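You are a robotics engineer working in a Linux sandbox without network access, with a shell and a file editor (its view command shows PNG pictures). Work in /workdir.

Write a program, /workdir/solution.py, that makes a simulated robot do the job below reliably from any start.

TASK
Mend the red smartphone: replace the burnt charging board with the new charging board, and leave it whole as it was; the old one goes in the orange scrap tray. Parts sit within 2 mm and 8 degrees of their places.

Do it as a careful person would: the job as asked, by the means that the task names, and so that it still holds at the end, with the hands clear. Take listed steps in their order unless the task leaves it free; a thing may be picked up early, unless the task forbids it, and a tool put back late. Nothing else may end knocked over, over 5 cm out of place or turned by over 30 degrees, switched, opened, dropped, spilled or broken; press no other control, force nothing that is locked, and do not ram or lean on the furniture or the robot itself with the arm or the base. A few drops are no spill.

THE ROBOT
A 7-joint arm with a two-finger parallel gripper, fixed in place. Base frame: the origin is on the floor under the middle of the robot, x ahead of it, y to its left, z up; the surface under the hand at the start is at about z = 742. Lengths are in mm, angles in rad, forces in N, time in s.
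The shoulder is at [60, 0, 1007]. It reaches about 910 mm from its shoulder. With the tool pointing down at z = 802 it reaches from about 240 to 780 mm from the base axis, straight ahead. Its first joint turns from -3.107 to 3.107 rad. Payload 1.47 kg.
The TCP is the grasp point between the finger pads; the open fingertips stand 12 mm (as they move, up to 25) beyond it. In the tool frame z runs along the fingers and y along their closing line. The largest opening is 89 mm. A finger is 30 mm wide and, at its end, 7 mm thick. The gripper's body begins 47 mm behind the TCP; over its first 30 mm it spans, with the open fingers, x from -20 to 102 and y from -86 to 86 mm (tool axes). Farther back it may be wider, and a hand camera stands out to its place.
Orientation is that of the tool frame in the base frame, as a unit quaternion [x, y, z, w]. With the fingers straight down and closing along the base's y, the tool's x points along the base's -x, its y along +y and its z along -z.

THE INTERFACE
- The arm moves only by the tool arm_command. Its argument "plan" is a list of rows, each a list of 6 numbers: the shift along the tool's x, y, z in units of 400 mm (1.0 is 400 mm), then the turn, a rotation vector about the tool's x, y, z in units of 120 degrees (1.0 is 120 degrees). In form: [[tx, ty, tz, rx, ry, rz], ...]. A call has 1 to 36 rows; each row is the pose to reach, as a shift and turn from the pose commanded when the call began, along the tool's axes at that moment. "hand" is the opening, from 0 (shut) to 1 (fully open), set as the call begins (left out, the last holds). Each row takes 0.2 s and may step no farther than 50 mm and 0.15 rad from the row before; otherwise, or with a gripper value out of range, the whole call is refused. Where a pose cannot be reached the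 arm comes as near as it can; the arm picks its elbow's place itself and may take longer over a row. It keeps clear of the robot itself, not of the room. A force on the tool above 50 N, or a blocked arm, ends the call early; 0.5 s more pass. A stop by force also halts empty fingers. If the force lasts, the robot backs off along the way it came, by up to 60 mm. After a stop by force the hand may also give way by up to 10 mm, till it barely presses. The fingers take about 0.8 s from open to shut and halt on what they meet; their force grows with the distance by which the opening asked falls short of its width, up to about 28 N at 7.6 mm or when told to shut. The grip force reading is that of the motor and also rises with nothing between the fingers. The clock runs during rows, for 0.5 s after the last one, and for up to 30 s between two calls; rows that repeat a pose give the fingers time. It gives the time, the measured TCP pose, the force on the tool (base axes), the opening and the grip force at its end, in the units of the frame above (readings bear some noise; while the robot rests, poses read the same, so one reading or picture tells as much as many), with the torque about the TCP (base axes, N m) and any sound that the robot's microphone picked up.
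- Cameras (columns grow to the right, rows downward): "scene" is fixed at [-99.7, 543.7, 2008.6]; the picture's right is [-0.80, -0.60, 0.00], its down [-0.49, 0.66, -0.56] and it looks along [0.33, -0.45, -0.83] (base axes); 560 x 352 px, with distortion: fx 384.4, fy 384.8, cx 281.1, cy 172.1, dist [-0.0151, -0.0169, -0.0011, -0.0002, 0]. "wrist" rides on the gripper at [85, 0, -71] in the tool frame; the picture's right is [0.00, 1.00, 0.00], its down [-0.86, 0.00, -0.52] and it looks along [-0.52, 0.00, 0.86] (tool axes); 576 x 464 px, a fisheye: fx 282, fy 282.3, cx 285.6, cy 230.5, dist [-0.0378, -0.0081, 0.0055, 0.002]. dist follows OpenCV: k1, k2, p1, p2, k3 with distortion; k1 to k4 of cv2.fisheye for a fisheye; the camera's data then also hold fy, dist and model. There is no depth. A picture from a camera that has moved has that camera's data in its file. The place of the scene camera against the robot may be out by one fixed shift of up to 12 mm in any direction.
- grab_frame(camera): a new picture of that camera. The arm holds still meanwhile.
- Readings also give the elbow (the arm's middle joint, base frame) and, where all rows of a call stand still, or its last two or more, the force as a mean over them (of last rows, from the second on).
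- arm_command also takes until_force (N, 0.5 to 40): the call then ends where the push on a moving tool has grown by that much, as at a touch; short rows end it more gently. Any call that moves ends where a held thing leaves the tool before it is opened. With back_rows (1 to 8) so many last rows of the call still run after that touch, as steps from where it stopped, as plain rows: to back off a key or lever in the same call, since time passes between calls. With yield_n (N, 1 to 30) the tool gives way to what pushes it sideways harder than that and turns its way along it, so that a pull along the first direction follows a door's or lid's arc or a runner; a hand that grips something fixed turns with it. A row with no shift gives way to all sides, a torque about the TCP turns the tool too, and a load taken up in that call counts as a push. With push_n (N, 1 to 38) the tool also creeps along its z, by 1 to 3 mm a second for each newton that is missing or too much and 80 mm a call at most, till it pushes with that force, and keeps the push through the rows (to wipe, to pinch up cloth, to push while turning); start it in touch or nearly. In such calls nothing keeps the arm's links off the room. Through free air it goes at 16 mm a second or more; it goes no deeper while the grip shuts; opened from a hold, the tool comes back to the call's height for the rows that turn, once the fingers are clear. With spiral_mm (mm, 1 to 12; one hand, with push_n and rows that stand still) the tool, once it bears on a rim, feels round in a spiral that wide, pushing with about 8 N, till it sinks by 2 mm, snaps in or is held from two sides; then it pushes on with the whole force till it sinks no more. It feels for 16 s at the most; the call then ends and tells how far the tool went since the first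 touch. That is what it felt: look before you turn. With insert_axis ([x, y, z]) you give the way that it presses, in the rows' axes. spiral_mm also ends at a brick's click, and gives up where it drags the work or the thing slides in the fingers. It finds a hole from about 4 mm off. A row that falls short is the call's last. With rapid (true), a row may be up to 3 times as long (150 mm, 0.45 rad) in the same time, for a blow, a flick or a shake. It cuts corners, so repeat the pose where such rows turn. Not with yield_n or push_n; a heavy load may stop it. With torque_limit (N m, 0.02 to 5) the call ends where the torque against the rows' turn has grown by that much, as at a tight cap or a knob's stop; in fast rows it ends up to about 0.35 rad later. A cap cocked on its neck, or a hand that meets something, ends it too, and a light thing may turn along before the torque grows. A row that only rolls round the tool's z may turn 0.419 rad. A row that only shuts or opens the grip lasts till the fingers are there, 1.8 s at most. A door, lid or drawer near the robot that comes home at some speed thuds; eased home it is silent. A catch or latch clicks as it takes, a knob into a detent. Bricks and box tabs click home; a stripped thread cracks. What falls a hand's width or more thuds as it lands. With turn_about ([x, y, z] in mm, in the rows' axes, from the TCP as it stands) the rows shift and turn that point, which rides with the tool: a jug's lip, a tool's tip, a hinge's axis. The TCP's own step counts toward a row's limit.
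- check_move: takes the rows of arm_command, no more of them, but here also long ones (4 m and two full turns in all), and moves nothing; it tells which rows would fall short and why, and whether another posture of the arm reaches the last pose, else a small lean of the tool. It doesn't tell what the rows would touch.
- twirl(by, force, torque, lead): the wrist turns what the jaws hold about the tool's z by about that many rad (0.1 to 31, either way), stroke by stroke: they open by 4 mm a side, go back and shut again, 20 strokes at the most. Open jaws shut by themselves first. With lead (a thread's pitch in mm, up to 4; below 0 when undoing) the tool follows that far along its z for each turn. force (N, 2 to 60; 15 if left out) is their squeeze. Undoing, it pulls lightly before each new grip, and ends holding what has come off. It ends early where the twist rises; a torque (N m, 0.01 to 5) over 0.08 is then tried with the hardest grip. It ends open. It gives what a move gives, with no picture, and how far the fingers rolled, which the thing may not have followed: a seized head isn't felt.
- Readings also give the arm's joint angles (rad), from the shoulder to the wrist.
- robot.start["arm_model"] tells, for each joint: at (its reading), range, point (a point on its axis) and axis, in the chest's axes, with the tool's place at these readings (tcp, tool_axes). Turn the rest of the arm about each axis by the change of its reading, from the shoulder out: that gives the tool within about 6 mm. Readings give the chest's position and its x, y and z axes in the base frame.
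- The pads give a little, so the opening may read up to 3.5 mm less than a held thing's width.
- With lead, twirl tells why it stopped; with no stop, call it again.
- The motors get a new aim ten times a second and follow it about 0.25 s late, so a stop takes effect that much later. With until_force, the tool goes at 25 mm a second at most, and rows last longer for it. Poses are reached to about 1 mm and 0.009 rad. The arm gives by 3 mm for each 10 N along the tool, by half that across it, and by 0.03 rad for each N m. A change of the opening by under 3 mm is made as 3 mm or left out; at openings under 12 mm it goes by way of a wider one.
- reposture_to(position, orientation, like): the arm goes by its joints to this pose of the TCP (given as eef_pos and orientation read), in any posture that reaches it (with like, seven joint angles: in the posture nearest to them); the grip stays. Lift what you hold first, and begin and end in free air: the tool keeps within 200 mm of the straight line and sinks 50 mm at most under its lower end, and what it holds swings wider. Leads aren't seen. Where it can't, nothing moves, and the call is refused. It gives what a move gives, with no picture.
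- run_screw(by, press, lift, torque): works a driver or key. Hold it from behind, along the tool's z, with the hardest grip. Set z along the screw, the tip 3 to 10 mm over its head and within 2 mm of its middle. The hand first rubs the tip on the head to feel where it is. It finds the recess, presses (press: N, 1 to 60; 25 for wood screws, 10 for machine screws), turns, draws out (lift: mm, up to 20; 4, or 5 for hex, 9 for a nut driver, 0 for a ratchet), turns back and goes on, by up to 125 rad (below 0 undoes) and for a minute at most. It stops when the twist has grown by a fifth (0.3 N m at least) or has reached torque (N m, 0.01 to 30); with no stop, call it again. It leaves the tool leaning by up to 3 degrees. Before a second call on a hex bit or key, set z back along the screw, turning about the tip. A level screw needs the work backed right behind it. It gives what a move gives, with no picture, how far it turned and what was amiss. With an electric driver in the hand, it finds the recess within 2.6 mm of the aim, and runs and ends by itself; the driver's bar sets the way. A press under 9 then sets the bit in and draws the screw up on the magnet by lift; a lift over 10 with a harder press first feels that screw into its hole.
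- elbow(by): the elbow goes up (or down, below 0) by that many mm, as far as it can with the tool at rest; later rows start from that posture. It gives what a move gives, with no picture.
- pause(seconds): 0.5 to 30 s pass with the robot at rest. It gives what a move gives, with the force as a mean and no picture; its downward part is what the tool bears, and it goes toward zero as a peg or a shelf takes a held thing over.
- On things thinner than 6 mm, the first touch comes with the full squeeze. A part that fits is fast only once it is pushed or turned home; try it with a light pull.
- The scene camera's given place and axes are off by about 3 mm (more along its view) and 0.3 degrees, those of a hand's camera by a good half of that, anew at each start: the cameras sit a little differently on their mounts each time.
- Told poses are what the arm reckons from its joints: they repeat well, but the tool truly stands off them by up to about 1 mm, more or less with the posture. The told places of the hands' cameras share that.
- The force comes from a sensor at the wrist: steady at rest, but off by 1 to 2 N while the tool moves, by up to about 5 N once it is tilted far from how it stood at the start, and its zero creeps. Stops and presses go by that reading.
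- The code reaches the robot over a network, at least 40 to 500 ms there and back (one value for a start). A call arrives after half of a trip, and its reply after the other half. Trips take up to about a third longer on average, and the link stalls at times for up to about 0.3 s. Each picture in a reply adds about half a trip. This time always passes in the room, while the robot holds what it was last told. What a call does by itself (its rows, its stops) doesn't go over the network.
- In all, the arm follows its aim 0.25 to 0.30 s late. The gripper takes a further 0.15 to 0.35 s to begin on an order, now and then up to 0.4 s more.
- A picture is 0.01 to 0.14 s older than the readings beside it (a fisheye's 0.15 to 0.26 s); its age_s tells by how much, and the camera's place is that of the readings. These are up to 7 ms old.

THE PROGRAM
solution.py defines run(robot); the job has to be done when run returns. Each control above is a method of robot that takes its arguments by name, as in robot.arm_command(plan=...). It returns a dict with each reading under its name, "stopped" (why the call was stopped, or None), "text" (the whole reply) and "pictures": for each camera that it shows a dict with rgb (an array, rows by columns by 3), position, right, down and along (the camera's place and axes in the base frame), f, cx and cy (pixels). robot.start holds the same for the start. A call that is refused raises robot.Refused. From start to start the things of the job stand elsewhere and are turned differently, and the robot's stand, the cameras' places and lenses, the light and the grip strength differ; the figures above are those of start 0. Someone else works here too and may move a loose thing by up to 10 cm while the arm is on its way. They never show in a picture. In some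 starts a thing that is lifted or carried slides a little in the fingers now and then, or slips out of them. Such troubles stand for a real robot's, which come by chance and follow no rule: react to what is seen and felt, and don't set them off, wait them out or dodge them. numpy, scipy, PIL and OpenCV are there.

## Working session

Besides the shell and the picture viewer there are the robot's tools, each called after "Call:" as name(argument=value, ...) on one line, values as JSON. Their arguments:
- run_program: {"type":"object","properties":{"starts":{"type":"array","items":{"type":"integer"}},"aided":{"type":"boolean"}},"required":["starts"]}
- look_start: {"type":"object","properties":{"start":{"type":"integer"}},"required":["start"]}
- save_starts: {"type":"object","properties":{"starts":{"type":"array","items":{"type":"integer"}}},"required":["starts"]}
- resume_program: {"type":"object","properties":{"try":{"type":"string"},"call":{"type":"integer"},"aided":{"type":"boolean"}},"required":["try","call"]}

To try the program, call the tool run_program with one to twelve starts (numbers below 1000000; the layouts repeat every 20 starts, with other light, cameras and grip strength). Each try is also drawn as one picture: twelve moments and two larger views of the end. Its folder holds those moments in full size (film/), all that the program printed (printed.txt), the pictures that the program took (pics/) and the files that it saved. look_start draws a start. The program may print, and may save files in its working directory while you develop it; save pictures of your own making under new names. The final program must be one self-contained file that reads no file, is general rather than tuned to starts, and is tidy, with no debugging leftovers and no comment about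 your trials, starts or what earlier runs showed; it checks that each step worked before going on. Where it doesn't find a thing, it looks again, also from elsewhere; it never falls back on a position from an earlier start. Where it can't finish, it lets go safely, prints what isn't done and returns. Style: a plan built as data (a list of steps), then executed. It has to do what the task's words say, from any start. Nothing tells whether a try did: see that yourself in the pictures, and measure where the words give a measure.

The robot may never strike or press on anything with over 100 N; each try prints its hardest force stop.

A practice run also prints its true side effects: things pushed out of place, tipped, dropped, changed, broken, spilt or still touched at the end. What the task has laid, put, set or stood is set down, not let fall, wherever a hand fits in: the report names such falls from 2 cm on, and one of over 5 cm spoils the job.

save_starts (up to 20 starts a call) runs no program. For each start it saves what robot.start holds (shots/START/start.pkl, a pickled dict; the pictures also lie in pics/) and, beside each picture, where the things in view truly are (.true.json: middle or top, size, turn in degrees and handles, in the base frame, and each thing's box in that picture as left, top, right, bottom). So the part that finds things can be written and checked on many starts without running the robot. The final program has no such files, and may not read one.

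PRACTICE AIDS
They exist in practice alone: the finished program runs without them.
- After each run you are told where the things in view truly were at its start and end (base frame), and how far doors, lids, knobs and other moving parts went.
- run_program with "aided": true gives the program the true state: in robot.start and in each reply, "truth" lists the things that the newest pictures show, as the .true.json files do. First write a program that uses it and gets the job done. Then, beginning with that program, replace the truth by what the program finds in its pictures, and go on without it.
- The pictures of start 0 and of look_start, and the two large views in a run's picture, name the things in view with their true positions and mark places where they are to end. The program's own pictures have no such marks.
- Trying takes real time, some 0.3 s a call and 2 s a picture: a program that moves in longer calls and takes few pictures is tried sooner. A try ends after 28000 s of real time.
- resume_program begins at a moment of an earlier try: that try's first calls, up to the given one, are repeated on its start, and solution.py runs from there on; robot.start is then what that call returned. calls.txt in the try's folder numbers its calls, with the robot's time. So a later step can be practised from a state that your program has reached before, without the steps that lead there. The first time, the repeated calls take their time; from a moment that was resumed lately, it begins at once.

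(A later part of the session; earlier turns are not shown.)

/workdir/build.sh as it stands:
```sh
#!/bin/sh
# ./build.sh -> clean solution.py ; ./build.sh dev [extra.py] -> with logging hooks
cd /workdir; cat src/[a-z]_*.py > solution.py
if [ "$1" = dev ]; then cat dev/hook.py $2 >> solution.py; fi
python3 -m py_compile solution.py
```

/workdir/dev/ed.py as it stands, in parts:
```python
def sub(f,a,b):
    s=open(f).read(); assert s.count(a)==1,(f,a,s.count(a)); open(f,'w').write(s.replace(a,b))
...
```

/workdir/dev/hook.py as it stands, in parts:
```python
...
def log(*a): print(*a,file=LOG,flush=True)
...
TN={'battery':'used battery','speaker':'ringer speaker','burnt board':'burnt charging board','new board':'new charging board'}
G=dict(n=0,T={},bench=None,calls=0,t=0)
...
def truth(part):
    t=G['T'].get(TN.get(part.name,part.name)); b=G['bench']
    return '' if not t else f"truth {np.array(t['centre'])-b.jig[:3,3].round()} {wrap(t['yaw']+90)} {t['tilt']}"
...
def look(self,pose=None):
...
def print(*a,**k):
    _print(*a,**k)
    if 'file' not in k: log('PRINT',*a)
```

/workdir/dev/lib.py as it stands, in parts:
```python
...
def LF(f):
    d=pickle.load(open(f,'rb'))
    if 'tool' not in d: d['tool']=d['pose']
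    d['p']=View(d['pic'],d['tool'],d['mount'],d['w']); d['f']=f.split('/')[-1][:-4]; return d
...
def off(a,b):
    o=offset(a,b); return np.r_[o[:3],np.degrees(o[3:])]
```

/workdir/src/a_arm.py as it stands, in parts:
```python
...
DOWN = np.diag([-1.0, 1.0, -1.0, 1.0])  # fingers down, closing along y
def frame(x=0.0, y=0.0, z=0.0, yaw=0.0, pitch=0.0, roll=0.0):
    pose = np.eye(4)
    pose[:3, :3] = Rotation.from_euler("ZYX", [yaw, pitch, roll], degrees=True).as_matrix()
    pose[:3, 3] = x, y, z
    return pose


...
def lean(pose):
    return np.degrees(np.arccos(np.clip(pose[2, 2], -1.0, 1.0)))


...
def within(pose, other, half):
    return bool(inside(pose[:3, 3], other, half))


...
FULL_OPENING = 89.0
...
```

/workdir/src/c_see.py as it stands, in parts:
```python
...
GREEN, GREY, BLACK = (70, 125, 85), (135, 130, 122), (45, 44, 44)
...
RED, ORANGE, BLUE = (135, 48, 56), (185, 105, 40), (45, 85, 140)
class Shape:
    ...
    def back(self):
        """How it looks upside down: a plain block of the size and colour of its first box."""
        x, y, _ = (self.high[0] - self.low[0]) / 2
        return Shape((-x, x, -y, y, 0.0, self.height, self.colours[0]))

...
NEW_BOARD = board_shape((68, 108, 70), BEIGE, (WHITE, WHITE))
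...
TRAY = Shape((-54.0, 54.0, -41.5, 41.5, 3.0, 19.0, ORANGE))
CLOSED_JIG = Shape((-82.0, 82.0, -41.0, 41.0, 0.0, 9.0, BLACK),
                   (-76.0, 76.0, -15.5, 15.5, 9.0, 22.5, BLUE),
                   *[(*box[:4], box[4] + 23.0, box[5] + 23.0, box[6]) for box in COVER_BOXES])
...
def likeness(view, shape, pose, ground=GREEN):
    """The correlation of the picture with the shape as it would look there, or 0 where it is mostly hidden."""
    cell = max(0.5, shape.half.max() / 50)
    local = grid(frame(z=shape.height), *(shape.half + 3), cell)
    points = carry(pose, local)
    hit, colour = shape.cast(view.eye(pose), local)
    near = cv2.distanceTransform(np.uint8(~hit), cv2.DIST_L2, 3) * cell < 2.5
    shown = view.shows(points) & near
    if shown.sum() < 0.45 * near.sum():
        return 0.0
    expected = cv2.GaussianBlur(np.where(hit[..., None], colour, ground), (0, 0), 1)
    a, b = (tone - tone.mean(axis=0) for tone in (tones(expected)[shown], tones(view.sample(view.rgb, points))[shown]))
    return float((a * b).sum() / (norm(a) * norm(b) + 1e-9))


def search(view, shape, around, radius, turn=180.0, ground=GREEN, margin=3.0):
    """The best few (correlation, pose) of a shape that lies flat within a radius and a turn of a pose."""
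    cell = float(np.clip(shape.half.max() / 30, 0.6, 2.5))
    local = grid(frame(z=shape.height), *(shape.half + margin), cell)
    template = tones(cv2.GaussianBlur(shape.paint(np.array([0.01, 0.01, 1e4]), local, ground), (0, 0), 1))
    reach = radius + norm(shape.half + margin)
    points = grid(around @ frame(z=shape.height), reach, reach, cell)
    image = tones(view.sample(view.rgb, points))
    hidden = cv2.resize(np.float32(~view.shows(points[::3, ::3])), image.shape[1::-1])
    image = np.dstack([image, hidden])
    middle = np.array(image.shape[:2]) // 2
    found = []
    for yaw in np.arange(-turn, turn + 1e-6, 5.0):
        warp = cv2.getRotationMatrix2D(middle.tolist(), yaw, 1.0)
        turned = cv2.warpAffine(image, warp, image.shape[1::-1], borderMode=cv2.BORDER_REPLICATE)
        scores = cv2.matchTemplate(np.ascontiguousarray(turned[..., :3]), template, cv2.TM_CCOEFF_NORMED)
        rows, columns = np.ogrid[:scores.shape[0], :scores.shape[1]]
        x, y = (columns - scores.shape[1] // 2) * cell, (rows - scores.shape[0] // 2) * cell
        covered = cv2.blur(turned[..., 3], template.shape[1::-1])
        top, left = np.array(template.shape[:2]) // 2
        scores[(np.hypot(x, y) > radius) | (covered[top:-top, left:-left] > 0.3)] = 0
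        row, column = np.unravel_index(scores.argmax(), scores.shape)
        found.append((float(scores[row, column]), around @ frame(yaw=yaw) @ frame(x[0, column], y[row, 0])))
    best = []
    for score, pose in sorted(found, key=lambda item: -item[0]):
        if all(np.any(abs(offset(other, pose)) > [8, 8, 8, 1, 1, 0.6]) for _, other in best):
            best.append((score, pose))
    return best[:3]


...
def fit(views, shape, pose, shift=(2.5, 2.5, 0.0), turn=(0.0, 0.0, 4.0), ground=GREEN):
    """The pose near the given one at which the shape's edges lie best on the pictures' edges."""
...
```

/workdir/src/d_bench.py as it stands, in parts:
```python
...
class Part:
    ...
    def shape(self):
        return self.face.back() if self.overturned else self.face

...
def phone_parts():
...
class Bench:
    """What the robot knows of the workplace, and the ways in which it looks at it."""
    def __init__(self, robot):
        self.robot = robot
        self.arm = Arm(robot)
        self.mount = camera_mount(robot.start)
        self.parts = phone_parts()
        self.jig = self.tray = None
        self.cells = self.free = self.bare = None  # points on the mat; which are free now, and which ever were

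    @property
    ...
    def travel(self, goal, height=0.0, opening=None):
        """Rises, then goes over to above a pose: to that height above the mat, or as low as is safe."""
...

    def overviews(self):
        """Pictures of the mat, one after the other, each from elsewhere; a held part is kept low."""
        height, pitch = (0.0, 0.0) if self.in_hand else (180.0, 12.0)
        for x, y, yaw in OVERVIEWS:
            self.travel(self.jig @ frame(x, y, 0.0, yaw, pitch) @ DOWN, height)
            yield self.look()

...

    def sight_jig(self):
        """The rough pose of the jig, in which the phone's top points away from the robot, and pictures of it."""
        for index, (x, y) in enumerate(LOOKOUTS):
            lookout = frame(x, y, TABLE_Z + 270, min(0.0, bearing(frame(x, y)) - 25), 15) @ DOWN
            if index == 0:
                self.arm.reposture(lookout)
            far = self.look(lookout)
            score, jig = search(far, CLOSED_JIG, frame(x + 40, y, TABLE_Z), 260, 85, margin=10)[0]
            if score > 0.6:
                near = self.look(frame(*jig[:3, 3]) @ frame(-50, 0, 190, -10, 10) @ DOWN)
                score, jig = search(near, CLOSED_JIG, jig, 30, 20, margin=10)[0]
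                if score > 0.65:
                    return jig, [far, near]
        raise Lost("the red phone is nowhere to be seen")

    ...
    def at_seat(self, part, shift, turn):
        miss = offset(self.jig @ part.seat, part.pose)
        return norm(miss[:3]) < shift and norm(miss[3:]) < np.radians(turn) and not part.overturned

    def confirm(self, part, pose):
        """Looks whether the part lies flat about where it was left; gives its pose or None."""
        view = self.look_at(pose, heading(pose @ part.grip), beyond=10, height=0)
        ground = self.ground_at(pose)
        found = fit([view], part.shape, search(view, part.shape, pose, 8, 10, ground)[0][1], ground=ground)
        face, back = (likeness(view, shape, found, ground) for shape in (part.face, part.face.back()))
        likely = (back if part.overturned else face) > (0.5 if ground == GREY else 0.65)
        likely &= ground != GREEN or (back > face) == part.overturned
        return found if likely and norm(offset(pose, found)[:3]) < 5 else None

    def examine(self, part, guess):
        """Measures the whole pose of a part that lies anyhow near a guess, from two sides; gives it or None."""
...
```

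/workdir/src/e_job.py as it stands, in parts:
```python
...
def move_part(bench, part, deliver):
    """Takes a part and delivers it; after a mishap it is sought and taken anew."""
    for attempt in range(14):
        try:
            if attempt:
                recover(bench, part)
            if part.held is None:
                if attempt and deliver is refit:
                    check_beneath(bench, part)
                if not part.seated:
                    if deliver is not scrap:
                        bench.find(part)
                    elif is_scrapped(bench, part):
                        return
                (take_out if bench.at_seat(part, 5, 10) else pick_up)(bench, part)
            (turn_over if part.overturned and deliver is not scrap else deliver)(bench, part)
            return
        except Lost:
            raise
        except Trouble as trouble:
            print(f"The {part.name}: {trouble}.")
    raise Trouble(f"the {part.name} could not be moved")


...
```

```bash
cd /workdir; ls dev runs | head -150; cat dev/hook.py dev/lib.py dev/drop.py dev/ed.py dev/rep.sh dev/ev.sh dev/res.py
```

```text
dev:
aid1.py
ba.py
ba2.py
cam.py
drop.py
e1.py
e10.py
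e11.py
e12.py
e2.py
e3.py
e4.py
e5.py
e6.py
e7.py
e8.py
e9.py
ed.py
ev.sh
fing.py
full.py
g1.py
g10.py
g11.py
g2.py
g3.py
g4.py
g5.py
g6.py
g7.py
g8.py
g9.py
h1.py
h2.py
hook.py
lib.py
lib0.py
m1.npy
mk_resume.py
mounts.pkl
rep.sh
res.py
sheet.py
t_back.py
t_cal.py
t_map.py
t_spot.py
x.py
x1.py
x2.py

runs:
002_start1
003_start1
004_start1
005_start1
006_start1
007_start1
008_start1
009_start1
010_start1
011_start1
012_start1
013_start1
014_start1
015_start1
016_start1
017_start1
018_start0
018_start1
018_start12
018_start16
018_start19
018_start2
018_start3
018_start7
019_start0
020_start1
020_start12
020_start16
020_start19
020_start2
020_start3
020_start7
021_start3
022_start3
023_start3
024_start1
024_start14
024_start16
024_start19
024_start7
025_start1
025_start14
025_start16
025_start19
025_start7
026_start1
026_start16
026_start19
026_start7
027_start20
027_start22
027_start24
027_start25
027_start26
027_start28
027_start29
027_start30
027_start31
027_start32
027_start33
027_start35
028_start25
029_start30
030_start30
031_start30
032_start106
032_start109
032_start117
032_start118


# ---- development hooks
import pickle, sys, time, os
np.set_printoptions(precision=2,suppress=True,linewidth=200)
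LOG=open('log.txt','w'); CL=open('moves.txt','w'); _print=print
def log(*a): print(*a,file=LOG,flush=True)
def off(a,b):
    o=offset(a,b); return np.r_[o[:3],np.degrees(o[3:])]
TN={'battery':'used battery','speaker':'ringer speaker','burnt board':'burnt charging board','new board':'new charging board'}
G=dict(n=0,T={},bench=None,calls=0,t=0)
class Spy:
    def __init__(s,r): s.r=r; s.start=r.start; s.Refused=r.Refused
    def __getattr__(s,k):
        f=getattr(s.r,k)
        def g(**kw):
            o=f(**kw); G['calls']+=1; G['t']=o.get('t',G['t'])
            for t in o.get('truth',[]) or []: G['T'][t['name']]=t
            G['truth']=o.get('truth')
            if k!='grab_frame':
                b=G['bench']; fr=sys._getframe(1); nm=[]
                while fr:
                    if fr.f_code.co_name not in('w','_call','_send','move','drive','run','<module>'): nm.append(fr.f_code.co_name)
                    fr=fr.f_back
                pp=told_pose(o); q=pp[:3,3]-(b.jig[:3,3] if b and b.jig is not None else 0)
                _print(G['calls'],o['t'],'/'.join(nm[:2]),len(kw.get('plan',[])),q.round(1),round(heading(pp)),'F',o.get('mean force',o['ft_force']),'w',o['width'],(o['stopped'] or '')[:200],file=CL,flush=True)
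            h=[l for l in o['text'].split('\n') if 'heard' in l]
            if k=='arm_command' and (h or (o['stopped'] and ('until_force' not in kw or 'left' in o['stopped']))): log('    ! call',G['calls'],h,o['stopped'],'w',o['width'],o['ft_force'])
            return o
        return g
def rel(p):
    b=G['bench']; 
    if p is None or b.jig is None: return None
    return np.r_[(inv(b.jig)@p)[:3,3],wrap(heading(p)-heading(b.jig)),lean(p)]
def truth(part):
    t=G['T'].get(TN.get(part.name,part.name)); b=G['bench']
    return '' if not t else f"truth {np.array(t['centre'])-b.jig[:3,3].round()} {wrap(t['yaw']+90)} {t['tilt']}"
_look=Bench.look
def look(self,pose=None):
    G['bench']=self; v=_look(self,pose); G['n']+=1
    fr=sys._getframe(1); names=[]
    while fr and len(names)<4:
        if fr.f_code.co_name not in('w','look_at','attempts','guesses','<genexpr>','<listcomp>'): names.append(fr.f_code.co_name)
        fr=fr.f_back
    tag=f"{G['n']:03d}_{names[0]}_{G.get('part','')}".replace(' ','')
    pickle.dump(dict(pic=v.data,tool=v.tool,w=self.arm.width,truth=G['truth'],mount=self.mount,jig=self.jig,tray=self.tray,call=G['calls'],free=None if self.free is None else np.packbits(self.free),bare=None if self.bare is None else np.packbits(self.bare),P={k:(p.pose,p.held,p.seated,p.square,p.overturned) for k,p in self.parts.items()}),open(tag+'.pkl','wb'))
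    return v
Bench.look=look
def trace(owner,name,after=None,before=None):
    f=getattr(owner,name) if not isinstance(owner,dict) else owner[name]
    def w(*a,**k):
        if before: before(*a,**k)
        r=f(*a,**k)
        if after: after(r,*a,**k)
        return r
    w.__name__=name
    if isinstance(owner,dict): owner[name]=w
    else: setattr(owner,name,w)
g_=globals()
def _mp(b,p,d): G['part']=p.name; log(f"== {p.name} {d.__name__} call {G['calls']} t {G['t']} pic {G['n']}")
trace(g_,'move_part',before=_mp)
trace(Bench,'find_jig',lambda r,b:log('jig',b.jig[:3,3],round(heading(b.jig),2),'mount',off(camera_mount(b.robot.start),b.mount)))
trace(Bench,'find_tray',lambda r,b:log('  tray',rel(b.tray),G['T'].get('orange scrap tray',{}).get('top',0)-b.jig[:3,3].round()))
trace(Bench,'confirm',lambda r,b,p,pose,*a:log('  confirm',G['n'],rel(r),None if r is None else off(pose,r)[[0,1,5]],truth(p)))
trace(Bench,'examine',lambda r,b,p,pose:log('  examine',G['n'],G.pop('m',''),rel(pose),'->',rel(r),'OVER' if p.overturned else '',truth(p)))
trace(g_,'measure',lambda r,*a:G.setdefault('m',[]).append(int(100*r[0])))
trace(g_,'draw_clear',lambda r,*a:log('  dragged',r))
trace(g_,'shut_on',lambda r,b,p,pose,*a:log('  shut',r,'w',b.arm.width,'off',off(tool_for(pose,p.grip,p.span),b.arm.pose),'F',b.arm.force,'z',round(pose[2,3]-b.mat,2)))
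trace(g_,'slide_in_hand',lambda r,b,p,*a:log('  hold',G['n'],round(r,2),truth(p),rel(b.arm.pose@p.held)))
trace(g_,'set_down',lambda r,b,p,pose,l:log('  down',r,rel(pose)))
def _fi(arm,tool,*a): G['tool']=tool; G['idle']=arm.force
def _fo(r,arm,*a): G['tool']=None; log('  ->',arm.latched)
trace(g_,'feel_in',lambda r,*a:log('  sunk',r),_fi); trace(g_,'push_home',_fo); trace(g_,'press_on',lambda r,b,p:log('  pressed',b.arm.latched),before=lambda b,p:G.update(tool=b.jig@p.seat@frame(z=p.shape.height+24)@DOWN)); trace(g_,'lay_aside',before=lambda *a:G.update(tool=None)); trace(g_,'recover',before=lambda *a:G.update(tool=None)); trace(g_,'let_go',before=lambda *a:G.update(tool=None))
def _mv(r,arm,*a,**k):
    if G.get('tool') is not None: log('     ',arm.pose[:3,3]-G['tool'][:3,3],arm.force-G['idle'])
trace(Arm,'drive',_mv)
_run=run
def run(robot):
    try: _run(Spy(robot))
    finally: log('end calls',G['calls'],'t',G['t'],'cpu',round(time.process_time()))
def print(*a,**k):
    _print(*a,**k)
    if 'file' not in k: log('PRINT',*a)
import pickle,glob,sys,os,time
exec(''.join(open(f).read() for f in sorted(glob.glob('/workdir/src/[a-e]_*.py'))))
np.set_printoptions(precision=2,suppress=True,linewidth=180)
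def L(run,tag,k=0):
    fs=sorted(glob.glob(f'/workdir/runs/{run}*/*{tag}.pkl')); d=pickle.load(open(fs[k],'rb')); d['p']=Picture(d['pic'],d['mount']); return d
def rect(p,pose,hx,hy,cell=0.1,gam=0.7,tick=5,label=''):
    pts=grid(pose,hx,hy,cell); px=p.project(pts).astype(np.float32)
    im=cv2.remap(p.rgb,px[...,0],px[...,1],cv2.INTER_CUBIC); im=np.clip(im/np.percentile(im,99.5),0,1)**gam*255; im=im.astype(np.uint8).copy()
    H,W=im.shape[:2]
    for x in range(-int(hx//tick)*tick,int(hx)+1,tick):
        for y in range(-int(hy//tick)*tick,int(hy)+1,tick):
            cv2.circle(im,(int(round(x/cell))+W//2,int(round(y/cell))+H//2),2 if x*y==0 else 1,(0,255,255),-1)
    cv2.putText(im,label,(4,14),0,.45,(255,255,0),1)
    return im
def show(rows,f='/workdir/view/a.png'):
    R=[]
    for r in rows:
        h=max(i.shape[0] for i in r); R.append(np.hstack([np.pad(i,((0,h-i.shape[0]),(0,4),(0,0))) for i in r]))
    w=max(i.shape[1] for i in R); cv2.imwrite(f,np.vstack([np.pad(i,((0,4),(0,w-i.shape[1]),(0,0))) for i in R])[:,:,::-1])
def L(run,tag,k=0):
    fs=sorted(glob.glob(f'/workdir/runs/{run}*/{tag}*.pkl')); return LF(fs[k])
def LF(f):
    d=pickle.load(open(f,'rb'))
    if 'tool' not in d: d['tool']=d['pose']
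    d['p']=View(d['pic'],d['tool'],d['mount'],d['w']); d['f']=f.split('/')[-1][:-4]; return d
SH=dict(cover=COVER,bottom=BOTTOM_COVER,battery=BATTERY,speaker=SPEAKER,new=NEW_BOARD,burnt=BURNT_BOARD)
def off(a,b):
    o=offset(a,b); return np.r_[o[:3],np.degrees(o[3:])]


# ---- practice only: lets parts fall on purpose
import random
_send0=Arm._send
D=dict(left=None,rng=None,todo={})
def _arm_drop(b,p,d):
    if D['rng'] is None: D['rng']=random.Random(int(abs(b.robot.start['pictures']['wrist']['rgb'].astype(int).sum()))+SEED)
    r=D['rng']; D['left']=r.uniform(15,190) if r.random()<RATE.get(p.name,0) else None
trace(g_,'move_part',before=_arm_drop)
def _send(self,path,**o):
    b=G['bench']
    if D['left'] is not None and self.load is not None and b.in_hand is not None:
        here=self.aim
        for k,pose in enumerate(path):
            d=norm(pose[:3,3]-here[:3,3])
            if d>D['left']:
                D['left']=None
                if k: _send0(self,path[:k],**o)
                if self.touched: return
                self.load=None; log('  DROP at',rel(self.pose@b.in_hand.held))
                rest=path[k:k+2]; _send0(self,rest+rest[-1:]*2,hand=(self.width+D['rng'].uniform(2,5))/89)
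                raise Dropped('forced drop')
            D['left']-=d; here=pose
    _send0(self,path,**o)
Arm._send=_send
def sub(f,a,b):
    s=open(f).read(); assert s.count(a)==1,(f,a,s.count(a)); open(f,'w').write(s.replace(a,b))
def between(f,a,b,new):
    s=open(f).read(); i=s.index(a); j=s.index(b,i); open(f,'w').write(s[:i]+new+s[j:])
A,B,C,D,E='src/a_arm.py','src/b_cam.py','src/c_see.py','src/d_bench.py','src/e_job.py'
#!/bin/sh
# compact report of a run
for d in runs/$1_*; do echo "## $d $(tail -1 $d/log.txt)"; awk '/^jig/{print;next} /==/{printf "\n%s %s: ",$2,$3} /shut False/{printf "MISS(w%s) ",$4} /  hold/{printf "H%s ",$3;n=0;f=1;next} /^      \[/{gsub(/\[ +/,"[");if(f){printf "%s %s %s ",$1,$2,$3;f=0};n++;last=$NF;if(last=="]")last=$(NF-1);if(last+0>mx)mx=last+0} /sunk/{printf "sunk=%s/%d ",substr($2,1,1),n} /->  *(True|False)$/{printf "lat=%s F%d ",substr($2,1,1),mx;mx=0} /pressed/{printf "PRESSED=%s ",$2} /PRINT/{printf "<%s> ",substr($0,11,48)} /examine/{printf "ex "}' $d/log.txt | grep -v ': $' | grep -v '^$'; echo; done
#!/bin/sh
# events of a run: drops and what followed
for d in runs/$1*; do echo "## $d $(tail -1 $d/log.txt)"; grep -E '^==|DROP|PRINT|examine|dragged|shut False|50 N|blocked|left the' $d/log.txt | grep -v 'forced drop' | sed -E 's/ +/ /g; s/\[ /[/g; s/([0-9])\.[0-9]*([] ])/\1\2/g; s/ call [0-9]+ t .*//; s/PRINT The [a-z ]*: /> /; s/stopped in row.*(50 N|blocked|left the).*/\1/' | awk '/^==/{h=$0;next} {if(h){print h;h=""} print}' | cut -c1-150; done


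def restore(robot,f):
    robot=Spy(robot); d=pickle.load(open(f,'rb')); b=Bench(robot); G['bench']=b
    b.mount,b.jig,b.tray=d['mount'],d['jig'],d['tray']
    b.cells=grid(b.jig,*MAP_HALF,MAP_CELL); n=b.cells.shape[:2]
    b.free=np.unpackbits(d['free'])[:n[0]*n[1]].reshape(n).astype(bool); b.bare=b.free.copy()
    if d.get('bare') is not None: b.bare=np.unpackbits(d['bare'])[:n[0]*n[1]].reshape(n).astype(bool)
    for k,v in d['P'].items():
        p=b.parts[k]; p.pose,p.held,p.seated,p.square=v[:4]
        if len(v)>4: p.overturned=v[4]
        if p.held is not None: b.arm.load=b.arm.width
    return b
```

```bash
cd /workdir && cat dev/t_back.py; cat dev/full.py; cat dev/t_spot.py; nproc; dev/ev.sh 032_start106 | head -70
```

```text
exec(open('lib.py').read())
import collections
from multiprocessing import Pool
P=phone_parts()
def one(f):
    d=LF(f); nm=[k for k in P if k.replace(' ','')==f.split('_')[-1][:-4]]
    if not nm or d['jig'] is None: return
    out=[]
    for k in nm:
        pose=d['P'][k][0]
        if pose is None: continue
        v=d['p']; g=GREY if within(pose,d['jig'],CLOSED_JIG.half) else ORANGE if within(pose,d['tray'],TRAY.half) else GREEN
        if norm((inv(v.tool)@pose)[:2,3])>25: continue
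        s=P[k].face; fo=fit([v],s,search(v,s,pose,8,10,g)[0][1],ground=g)
        out.append((k,{GREY:'seat',GREEN:'mat',ORANGE:'tray'}[g],likeness(v,s,fo,g),likeness(v,s.back(),fo,g),likeness(v,s,fo@frame(yaw=180),g),f))
    return out
R=collections.defaultdict(list)
for o in Pool(4).map(one,sorted(glob.glob('/workdir/runs/02[67]*/*confirm*.pkl'))):
    for k,g,a,b,c,f in o or []:
        if a>0.5: R[k,g].append((a,a-b,a-c))
for k,v in sorted(R.items()): v=np.array(v); print(k,len(v),'face',v[:,0].min().round(2),np.median(v[:,0]).round(2),'| -back',np.percentile(v[:,1],[0,10,50]),'| -180',np.percentile(v[:,2],[0,50]))
import sys,glob,pickle,cv2,numpy as np
# usage: full.py run pattern... ; whole pictures
r=sys.argv[1]; fs=[]
for p in sys.argv[2:]: fs+=sorted(glob.glob(f'runs/{r}*/{p}*.pkl'))
ims=[]
for f in fs:
    d=pickle.load(open(f,'rb')); im=d['pic']['rgb'][:400,20:556]; im=np.ascontiguousarray((255*(im/255.)**0.8).astype(np.uint8))
    cv2.putText(im,f.split('/')[-1][:-4],(4,390),0,.55,(255,255,0),1); ims.append(im)
while len(ims)%3: ims.append(ims[0]*0)
cv2.imwrite('view/a.png',np.vstack([np.hstack(ims[i:i+3]) for i in range(0,len(ims),3)])[:,:,::-1])
exec(open('lib.py').read())
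from multiprocessing import Pool
class FB(Bench):
    def __init__(s): s.parts=phone_parts()
class FA: pass
def one(run):
    fs=sorted(glob.glob(run+'/*.pkl')); d=LF([f for f in fs if 'find_tray' in f][0]); d2=LF([f for f in fs if int(f.split('/')[-1][:3])>int(d['f'][:3])][0]) if len(fs)>int(d['f'][:3]) else d
    b=FB(); b.jig=d['jig']; b.tray=d2['tray']; b.cells=grid(b.jig,*MAP_HALF,MAP_CELL); n=b.cells.shape[:2]
    b.free=np.unpackbits(d['free'])[:n[0]*n[1]].reshape(n).astype(bool); b.bare=b.free.copy(); b.arm=FA()
    b.note_free_mat(d['p'])
    if b.tray is None: b.tray=b.jig@frame(-138,57,0,-80)
    for k,v in d['P'].items(): b.parts[k].pose,_,b.parts[k].seated=v[:3]
    for p in b.parts.values(): p.pose=b.jig@p.seat if p.seated else p.pose
    out=run[-11:]+' '
    def spot(p,suits):
        tool=raised(tool_for(b.jig,p.grip,p.span),40); b.arm.aim=tool; p.held=inv(tool)@raised(b.jig,40)
        def ok(s):
            t=resting_pose(b,p,s)@inv(p.held); return reachable(t) and b.clear(t) and suits(s)
        t0=time.time()
        try: s=b.free_spot(p,ok)
        except Trouble: s=None
        p.held=None
        return s,(' NONE' if s is None else ' (%d,%d,%d)'%(*(inv(b.jig)@s)[:2,3],round(heading(s))))+('' if time.time()-t0<2 else '%ds'%(time.time()-t0))
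    for k in ['battery cover','bottom cover','battery','speaker']:
        if k=='bottom cover': keep_room_for(b,b.parts['battery'])
        p=b.parts[k]; s,t=spot(p,lambda s:True); out+=t
        if s is not None: p.pose,p.seated=s,False
    out+=' | flip'
    for k in ['new board','speaker']:
        p=b.parts[k]; p.overturned=True; out+=spot(p,lambda s:can_swing(b,p,s))[1]; p.overturned=False
    return out
for o in Pool(4).map(one,sorted(glob.glob('/workdir/runs/02[67]*')+glob.glob('/workdir/runs/025_start14'))): print(o)
2
## runs/032_start106 end calls 907 t 2139.1 cpu 345
 examine 11 [88, 26] [-74 -139 0 -35 0 ] -> [-73 -140 0 -36 0 ] truth [-74 -140 2] -37 0
== bottom cover lay_aside
 DROP at [-13 -89 33 -0 0]
== battery lay_aside
 DROP at [39 -55 40 -0 0]
 examine 24 [85, 73] [49 -94 0 30 0 ] -> [48 -94 0 28 0 ] truth [48 -95 2] 28 0
== new board refit
 DROP at [-63 -80 39 -20 0]
 examine 36 [87, 23] [-53 -75 0 14 0 ] -> [-53 -75 0 13 0 ] truth [-54 -75 2] 13 0
> it has to be taken anew.
== battery refit
 dragged True
> the fingers had no room round it.
 ! call 318 [] left the
> it slipped out of the fingers.
 dragged True
> the fingers had no room round it.
 DROP at [84 -142 39 88 0]
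 examine 58 [85, 73] [76 -125 0 78 0 ] -> [77 -126 0 75 0 ] truth [77 -126 2] 76 0
> it has to be taken anew.
== bottom cover refit
 DROP at [-145 -27 41 0 0]
 examine 70 [41, 45] [-7 15 24 -90 0 ] -> None truth [-141 -19 12] -7 20
 examine 72 [51, 48] [-96 -77 0 150 0 ] -> None truth [-141 -19 12] -7 20
 examine 74 [49, 45] [-140 -19 0 -14 0 ] -> None truth [-141 -19 12] -7 20
 examine 77 [61, 66] [-155 -141 0 60 0 ] -> [-155 -141 7 60 15] truth [-141 -19 12] -7 20
 examine 81 [61, 65] [-77 -158 0 -109 0 ] -> [-81 -156 7 73 21] truth [-137 -22 11] 10 19
 dragged True
> it leaned on something and was drawn clear.
 examine 85 [62, 67] [-81 -157 0 73 0 ] -> [-81 -156 7 72 22] truth [-137 -22 11] 10 19
 examine 89 [61, 63] [-65 -161 0 72 0 ] -> [-65 -161 6 72 12] truth [-137 -22 11] 10 19
 dragged True
> it leaned on something and was drawn clear.
 examine 93 [61, 65] [-65 -162 0 72 0 ] -> [-65 -161 7 73 14] truth [-137 -22 11] 10 19
 examine 97 [60, 64] [-56 -163 0 73 0 ] -> [-55 -162 6 73 19] truth [-137 -22 11] 10 19
 dragged True
> it leaned on something and was drawn clear.
 examine 101 [60, 66] [-55 -163 0 73 0 ] -> [-55 -162 7 73 20] truth [-137 -22 11] 10 19
 examine 105 [60, 64] [-65 -162 0 73 0 ] -> [-65 -161 6 73 16] truth [-137 -22 11] 10 19
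 dragged True
> it leaned on something and was drawn clear.
 examine 109 [56, 63] [-65 -161 0 73 0 ] -> [-65 -162 0 71 0 ] truth [-137 -22 11] 10 19
 examine 113 [60, 63] [-54 -162 0 71 0 ] -> [-54 -162 6 74 18] truth [-137 -22 11] 10 19
 dragged True
> the fingers had no room round it.
 examine 117 [61, 64] [-54 -162 0 74 0 ] -> [-54 -162 6 73 17 ] truth [-137 -22 11] 10 19
 examine 121 [61, 65] [-44 -162 0 73 0 ] -> [-43 -161 7 73 16] truth [-137 -22 11] 10 19
 dragged True
> it leaned on something and was drawn clear.
 examine 125 [60, 62] [-43 -162 0 73 0 ] -> [-43 -162 6 73 15 ] truth [-137 -22 11] 10 19
 examine 129 [61, 64] [-54 -158 0 73 0 ] -> [-54 -158 7 73 19] truth [-137 -22 11] 10 19
 dragged True
> it leaned on something and was drawn clear.
 examine 133 [56, 63] [-54 -159 0 73 0 ] -> [-55 -159 0 72 0 ] truth [-137 -22 11] 10 19
 examine 137 [61, 63] [-41 -161 0 72 0 ] -> [-41 -161 6 74 16] truth [-137 -22 11] 10 19
 dragged True
> the fingers had no room round it.
 examine 141 [60, 65] [-42 -162 0 74 0 ] -> [-41 -160 7 73 16] truth [-137 -22 11] 10 19
 examine 145 [55, 62] [-53 -159 0 73 0 ] -> [-53 -159 0 72 0 ] truth [-137 -22 11] 10 19
 dragged True
> it leaned on something and was drawn clear.
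 examine 150 [61, 65] [-53 -158 0 72 0 ] -> [-52 -158 7 73 22] truth [-137 -22 11] 10 19
 examine 154 [60, 63] [-46 -158 0 73 0 ] -> [-45 -158 6 73 15 ] truth [-137 -22 11] 10 19
 dragged True
> it leaned on something and was drawn clear.
 examine 158 [60, 61] [-45 -159 0 73 0 ] -> [-45 -158 6 73 15] truth [-137 -22 11] 10 19
 examine 162 [61, 64] [-57 -159 0 73 0 ] -> [-56 -158 6 74 15] truth [-137 -22 11] 10 19
 dragged True
> it leaned on something and was drawn clear.
```

```bash
cd /workdir && for d in runs/02[4567]* runs/032*; do grep -B3 -A0 -H "left the" $d/moves.txt | grep -E "left the" | cut -c1-210; done; for d in runs/02[4567]*; do grep -A6 -H "left the" $d/log.txt | grep -E "examine|confirm" | head -2 | sed -E 's/ +/ /g' | cut -c1-200; done
```

```text
runs/025_start16/moves.txt:116 229.0 travel/scrap 4 [-137.7   32.1   63.7] -3 F [0.3, -0.4, 0.4] w 41.2 stopped in row 4: the held thing left the tool; the commanded pose is now the measured one
runs/025_start19/moves.txt:148 266.1 pick_up/move_part 1 [  23.  -153.4   21.7] -32 F [0.5, -0.3, 0.2] w 60.1 stopped in row 1: the held thing left the tool; the commanded pose is now the measured one
runs/027_start20/moves.txt:114 229.1 travel/scrap 4 [-132.3  -17.6   63.6] -7 F [-0.8, -0.9, -0.4] w 41.3 stopped in row 4: the held thing left the tool; the commanded pose is now the measured one
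runs/027_start25/moves.txt:174 295.4 travel/refit 3 [  83.2 -102.1   63.7] 0 F [0.2, 0.5, -0.2] w 41.2 stopped in row 3: the held thing left the tool; the commanded pose is now the measured one
runs/027_start25/moves.txt:195 337.4 travel/lay_aside 18 [ 6.8 13.5 64.1] 7 F [0.0, 0.3, -0.3] w 41.2 stopped in row 7: the held thing left the tool; the commanded pose is now the measured one
runs/027_start29/moves.txt:137 202.3 travel/lay_aside 10 [ 20.8 -98.3  63.6] 1 F [0.2, -0.5, 0.1] w 41.1 stopped in row 7: the held thing left the tool; the commanded pose is now the measured one
runs/027_start32/moves.txt:90 156.4 take_out/move_part 13 [-50.  -4.  61.] -90 F [0.1, -0.3, 0.3] w 5.9 stopped in row 6: the held thing left the tool; the commanded pose is now the measured one
runs/032_start106/moves.txt:318 634.7 try_grips/pick_up 4 [  94.3 -139.    39.5] -91 F [0.6, -0.1, 0.1] w 39.2 stopped in row 4: the held thing left the tool; the commanded pose is now the measured one
runs/024_start1/log.txt- examine 20 [ -71.09 -132.13 0. -104.15 0. ] -> [ -74.46 -126.85 5.15 -102.9 2.76] truth [ -74. -126. 6.] -103.0 0
runs/024_start1/log.txt- confirm 22 [ -69.11 -132.2 5.32 -103.71 0. ] [-0.47 0.21 0.49] truth [ -70. -132. 6.] -104.0 0
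runs/024_start16/log.txt- examine 20 [-136.94 34.33 0. -2.98 0. ] -> [-137.6 30.26 4.34 -2.92 0.75] truth [-137. 31. 5.] -3.0 0
runs/024_start16/log.txt- confirm 22 [-136.62 33.72 4.38 -2.73 0. ] [0.35 0.88 0.42] truth [-136. 34. 5.] -3.0 0
runs/025_start16/log.txt- confirm 23 None None truth [-134. 34. 6.] -2.0 0
runs/025_start16/log.txt- examine 26 [-135.38 33.95 4. -3.23 0. ] -> [-133.9 33.28 4. -2.42 0. ] truth [-134. 34. 6.] -2.0 0
runs/025_start19/log.txt- confirm 30 [ 48.09 -82.87 0. -0.77 0. ] [ 0.3 1.08 -0.75] truth [ 48. -82. 2.] -1.0 0
runs/025_start19/log.txt- confirm 31 [ 48.4 -82.98 0. -0.16 0. ] [ 0.31 -0.11 0.61] truth [ 48. -82. 2.] -1.0 0
runs/027_start20/log.txt- confirm 23 None None truth [-116. -13. 6.] -49.0 180
runs/027_start20/log.txt- examine 26 [-116.39 -13.38 4. -46.85 0. ] -> [-114.74 -14.1 4. -48.65 0. ] truth [-116. -13. 6.] -49.0 180
runs/027_start25/log.txt- confirm 32 [-49.99 -6.46 25. -0. 0. ] [-0.28 0.3 -1.19] truth [-50. -7. 27.] 0.0 0
runs/027_start25/log.txt- confirm 33 None None truth [ 80. -110. 2.] 12.0 0
runs/027_start32/log.txt- confirm 20 [-46.17 -4.32 25. -0.79 0. ] [ 3.83 2.68 -0.79] truth [-45. -4. 27.] -1.0 3
runs/027_start32/log.txt- confirm 22 [-36.25 72.32 0. 0.48 0. ] [-0.38 0.05 0.39] truth [-36. 73. 2.] 0.0 0grep: runs/024_start1/moves.txt: No such file or directory
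grep: runs/024_start14/moves.txt: No such file or directory
grep: runs/024_start16/moves.txt: No such file or directory
grep: runs/024_start19/moves.txt: No such file or directory
grep: runs/024_start7/moves.txt: No such file or directory
```

```bash
cd /workdir && cp -r src bak/src032 && python3 - <<'EOF'
exec(open('dev/ed.py').read())
sub(C,'''    """The correlation of the picture with the shape as it would look there, or 0 where it is mostly hidden."""''',
'''    """How well the picture agrees with the shape as it would look there: 1 at best, 0 where it is mostly hidden."""''')
sub(C,'''    return float((a * b).sum() / (norm(a) * norm(b) + 1e-9))
''','''    return float(2 * (a * b).sum() / (a * a + b * b).sum())


def likeness_map(image, template):
    """The same measure for each place of a template in an image."""
    height, width = template.shape[:2]
    spread = (cv2.blur(image ** 2, (width, height)) - cv2.blur(image, (width, height)) ** 2).sum(axis=2)
    spread = spread[height // 2:-(height // 2), width // 2:-(width // 2)] + template.var(axis=(0, 1)).sum()
    return 2 * cv2.matchTemplate(image, template, cv2.TM_CCOEFF) / (width * height * spread)
''')
sub(C,'''cv2.matchTemplate(np.ascontiguousarray(turned[..., :3]), template, cv2.TM_CCOEFF_NORMED)''','''likeness_map(np.ascontiguousarray(turned[..., :3]), template)''')
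sub(C,"The best few (correlation, pose)","The best few (likeness, pose)")
EOF
cd dev && cat > t_conc.py <<'EOF'
exec(open('lib.py').read())
import collections
from multiprocessing import Pool
P=phone_parts()
def one(f):
    d=LF(f); v=d['p']; out=[]
    if 'sight_jig' in f:
        j=LF(sorted(glob.glob(os.path.dirname(f)+'/*.pkl'))[-1])['jig']
        r=search(v,CLOSED_JIG,j,200,85,margin=10); out.append(('jig'+d['f'][:3],r[0][0],r[1][0],norm(off(j,r[0][1])[:2])))
    elif 'find_tray' in f:
        t=LF(sorted(glob.glob(os.path.dirname(f)+'/*.pkl'))[-1])['tray']
        if t is not None:
            r=search(v,TRAY,t,110,90,margin=8); out.append(('tray',r[0][0],r[1][0],norm(off(t,r[0][1])[:2])))
    elif 'overviews' in f and int(d['f'][:3])<14:
        for t in d['truth'] or []:
            if t['name'].startswith('new'):
                r=search(v,NEW_BOARD,d['jig'],260); e=norm(r[0][1][:2,3]-t['centre'][:2]); out.append(('new',r[0][0],max([s for s,p in r if norm(p[:2,3]-t['centre'][:2])>15] or [0]),e))
            if t['name'].startswith('orange'):
                r=search(v,TRAY,d['jig'],250,90,margin=8); e=norm(r[0][1][:2,3]-t['top'][:2]); out.append(('trayfar',r[0][0],r[1][0],e))
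    elif 'confirm' in f:
        k=[k for k in P if k.replace(' ','')==f.split('_')[-1][:-4]]
        if not k or d['P'][k[0]][0] is None: return out
        k=k[0]; pose=d['P'][k][0]
        g=GREY if within(pose,d['jig'],CLOSED_JIG.half) else ORANGE if within(pose,d['tray'],TRAY.half) else GREEN
        if norm((inv(v.tool)@pose)[:2,3])>25: return out
        s=P[k].face; fo=fit([v],s,search(v,s,pose,8,10,g)[0][1],ground=g)
        a=likeness(v,s,fo,g)
        out.append((k+{GREY:' seat',GREEN:' mat',ORANGE:' tray'}[g],a,a-likeness(v,s.back(),fo,g),norm(off(pose,fo)[:2])))
    return out
R=collections.defaultdict(list)
for o in Pool(2).map(one,sorted(glob.glob('/workdir/runs/02[67]*/*.pkl'))):
    for k,*v in o: R[k].append(v)
for k,v in sorted(R.items()): v=np.array(v); print(k,len(v),'best',np.sort(v[:,0])[:3],np.median(v[:,0]).round(2),'| 2nd/margin',np.percentile(v[:,1],[0,10,50,100]),'| err',np.sort(v[:,2])[-2:])
EOF
time python3 t_conc.py
```

```text
battery cover mat 28 best [0.87 0.89 0.89] 0.91 | 2nd/margin [0.01 0.02 0.02 0.03] | err [0.82 1.2 ]
battery cover seat 13 best [0.73 0.74 0.74] 0.76 | 2nd/margin [0.04 0.05 0.05 0.07] | err [0.96 1.02]
battery mat 30 best [0.7  0.77 0.82] 0.88 | 2nd/margin [0.23 0.36 0.39 0.43] | err [2.12 8.32]
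battery seat 14 best [0.08 0.66 0.67] 0.7 | 2nd/margin [0.04 0.45 0.48 0.6 ] | err [0.97 8.54]
bottom cover mat 30 best [0.85 0.86 0.86] 0.9 | 2nd/margin [0.06 0.07 0.08 0.1 ] | err [1.54 1.62]
bottom cover seat 15 best [0.46 0.5  0.5 ] 0.53 | 2nd/margin [-0.11 -0.1  -0.07 -0.03] | err [1.85 2.17]
burnt board tray 16 best [0.34 0.57 0.6 ] 0.85 | 2nd/margin [-0.09 -0.    0.1   0.13] | err [ 2.1  12.21]
jig001 16 best [0.84 0.86 0.86] 0.9 | 2nd/margin [0.56 0.56 0.58 0.6 ] | err [ 7.91 10.61]
jig002 16 best [0.87 0.89 0.89] 0.91 | 2nd/margin [0.56 0.57 0.58 0.59] | err [5.59 7.07]
new 34 best [0.39 0.59 0.61] 0.83 | 2nd/margin [0.   0.   0.37 0.42] | err [  2.75 276.38]
new board mat 21 best [0.71 0.73 0.75] 0.86 | 2nd/margin [0.59 0.65 0.7  0.74] | err [1.01 1.82]
new board seat 14 best [0.81 0.82 0.82] 0.83 | 2nd/margin [0.42 0.44 0.46 0.49] | err [0.64 0.72]
speaker mat 32 best [0.01 0.93 0.93] 0.95 | 2nd/margin [0.   0.46 0.47 0.51] | err [1.33 8.47]
speaker seat 17 best [0.66 0.71 0.73] 0.79 | 2nd/margin [0.79 0.8  0.84 0.94] | err [1.27 4.68]
tray 67 best [0.67 0.67 0.71] 0.81 | 2nd/margin [0.43 0.44 0.47 0.52] | err [2.55 2.55]
trayfar 34 best [0.52 0.53 0.53] 0.84 | 2nd/margin [0.48 0.5  0.66 0.88] | err [138.62 140.25]
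real	3m15.546s
user	6m22.516s
sys	0m2.634s
```

```bash
cd /workdir && python3 - <<'EOF'
exec(open('dev/ed.py').read())
sub(D,'''    def overviews(self):''','''    def look_over(self):
        """A picture of the whole mat, always from the same place."""
        self.travel(self.jig @ frame(-40, 20, 0, -10) @ DOWN, 225, opening=FULL_OPENING)
        return self.look()

    def overviews(self):''')
sub(D,'''        self.jig = self.tray = None
''','''        self.jig = self.tray = None
        self.before = None  # a picture of the mat from before the present step
''')
sub(D,'''(0.5 if ground == GREY else 0.65)''','''(0.4 if ground == GREY else 0.62)''')
sub(E,'''    for attempt in range(14):
''','''    bench.before = bench.look_over()
    for attempt in range(14):
''')
EOF
cat > dev/assist.py <<'EOF'


# ---- practice only: collects pictures of fallen parts, and goes on with the truth
def find_assisted(self,part):
    if part.pose is None: return _find0(self,part)
    pose=self.confirm(part,part.pose) if lean(part.pose)<1 else None
    if pose is None:
        self.look_over(); n=G['n']; t=G['T'][TN.get(part.name,part.name)]
        c=np.array(t['centre'],float); tilt=t['tilt']; over=tilt>90; tl=180-tilt if over else tilt
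        true=frame(*c[:2],c[2]-742+self.mat-part.shape.height/2,t['yaw']+90)
        if true[2,3]<self.mat+1.5: true[2,3]=self.mat
        pose=self.examine(part,true@frame(2,-2))
        log('  CASE',n,part.name,truth(part))
        if pose is None or norm((pose-true)[:3,3])>4 or part.overturned!=over or abs(lean(pose)-tl)>12:
            log('  WRONG'); part.overturned=over; pose=true@frame(roll=min(tl,25) if tl>2 else 0)
    part.pose=pose; part.seated=self.at_seat(part,3.0 if part.snaps else 1.8,5)
_find0=Bench.find; Bench.find=find_assisted
EOF
(cat dev/drop.py dev/assist.py; echo "SEED=1; RATE={'battery cover':.5,'bottom cover':.7,'battery':.7,'speaker':.7,'burnt board':.7,'new board':.7}") > dev/x.py; sed -i 's/grep -E .^==|DROP|PRINT|examine|/grep -E '"'"'^==|DROP|PRINT|WRONG|examine|/' dev/ev.sh; cat dev/ev.sh | head -3 | cut -c1-200; ./build.sh dev dev/x.py
```

```text
#!/bin/sh
# events of a run: drops and what followed
for d in runs/$1*; do echo "## $d $(tail -1 $d/log.txt)"; grep -E '^==|DROP|PRINT|WRONG|examine|dragged|shut False|50 N|blocked|left the' $d/log.txt | grep -v 'forced drop' | sed -E 's/ +/ /g; s/\[ /[
```

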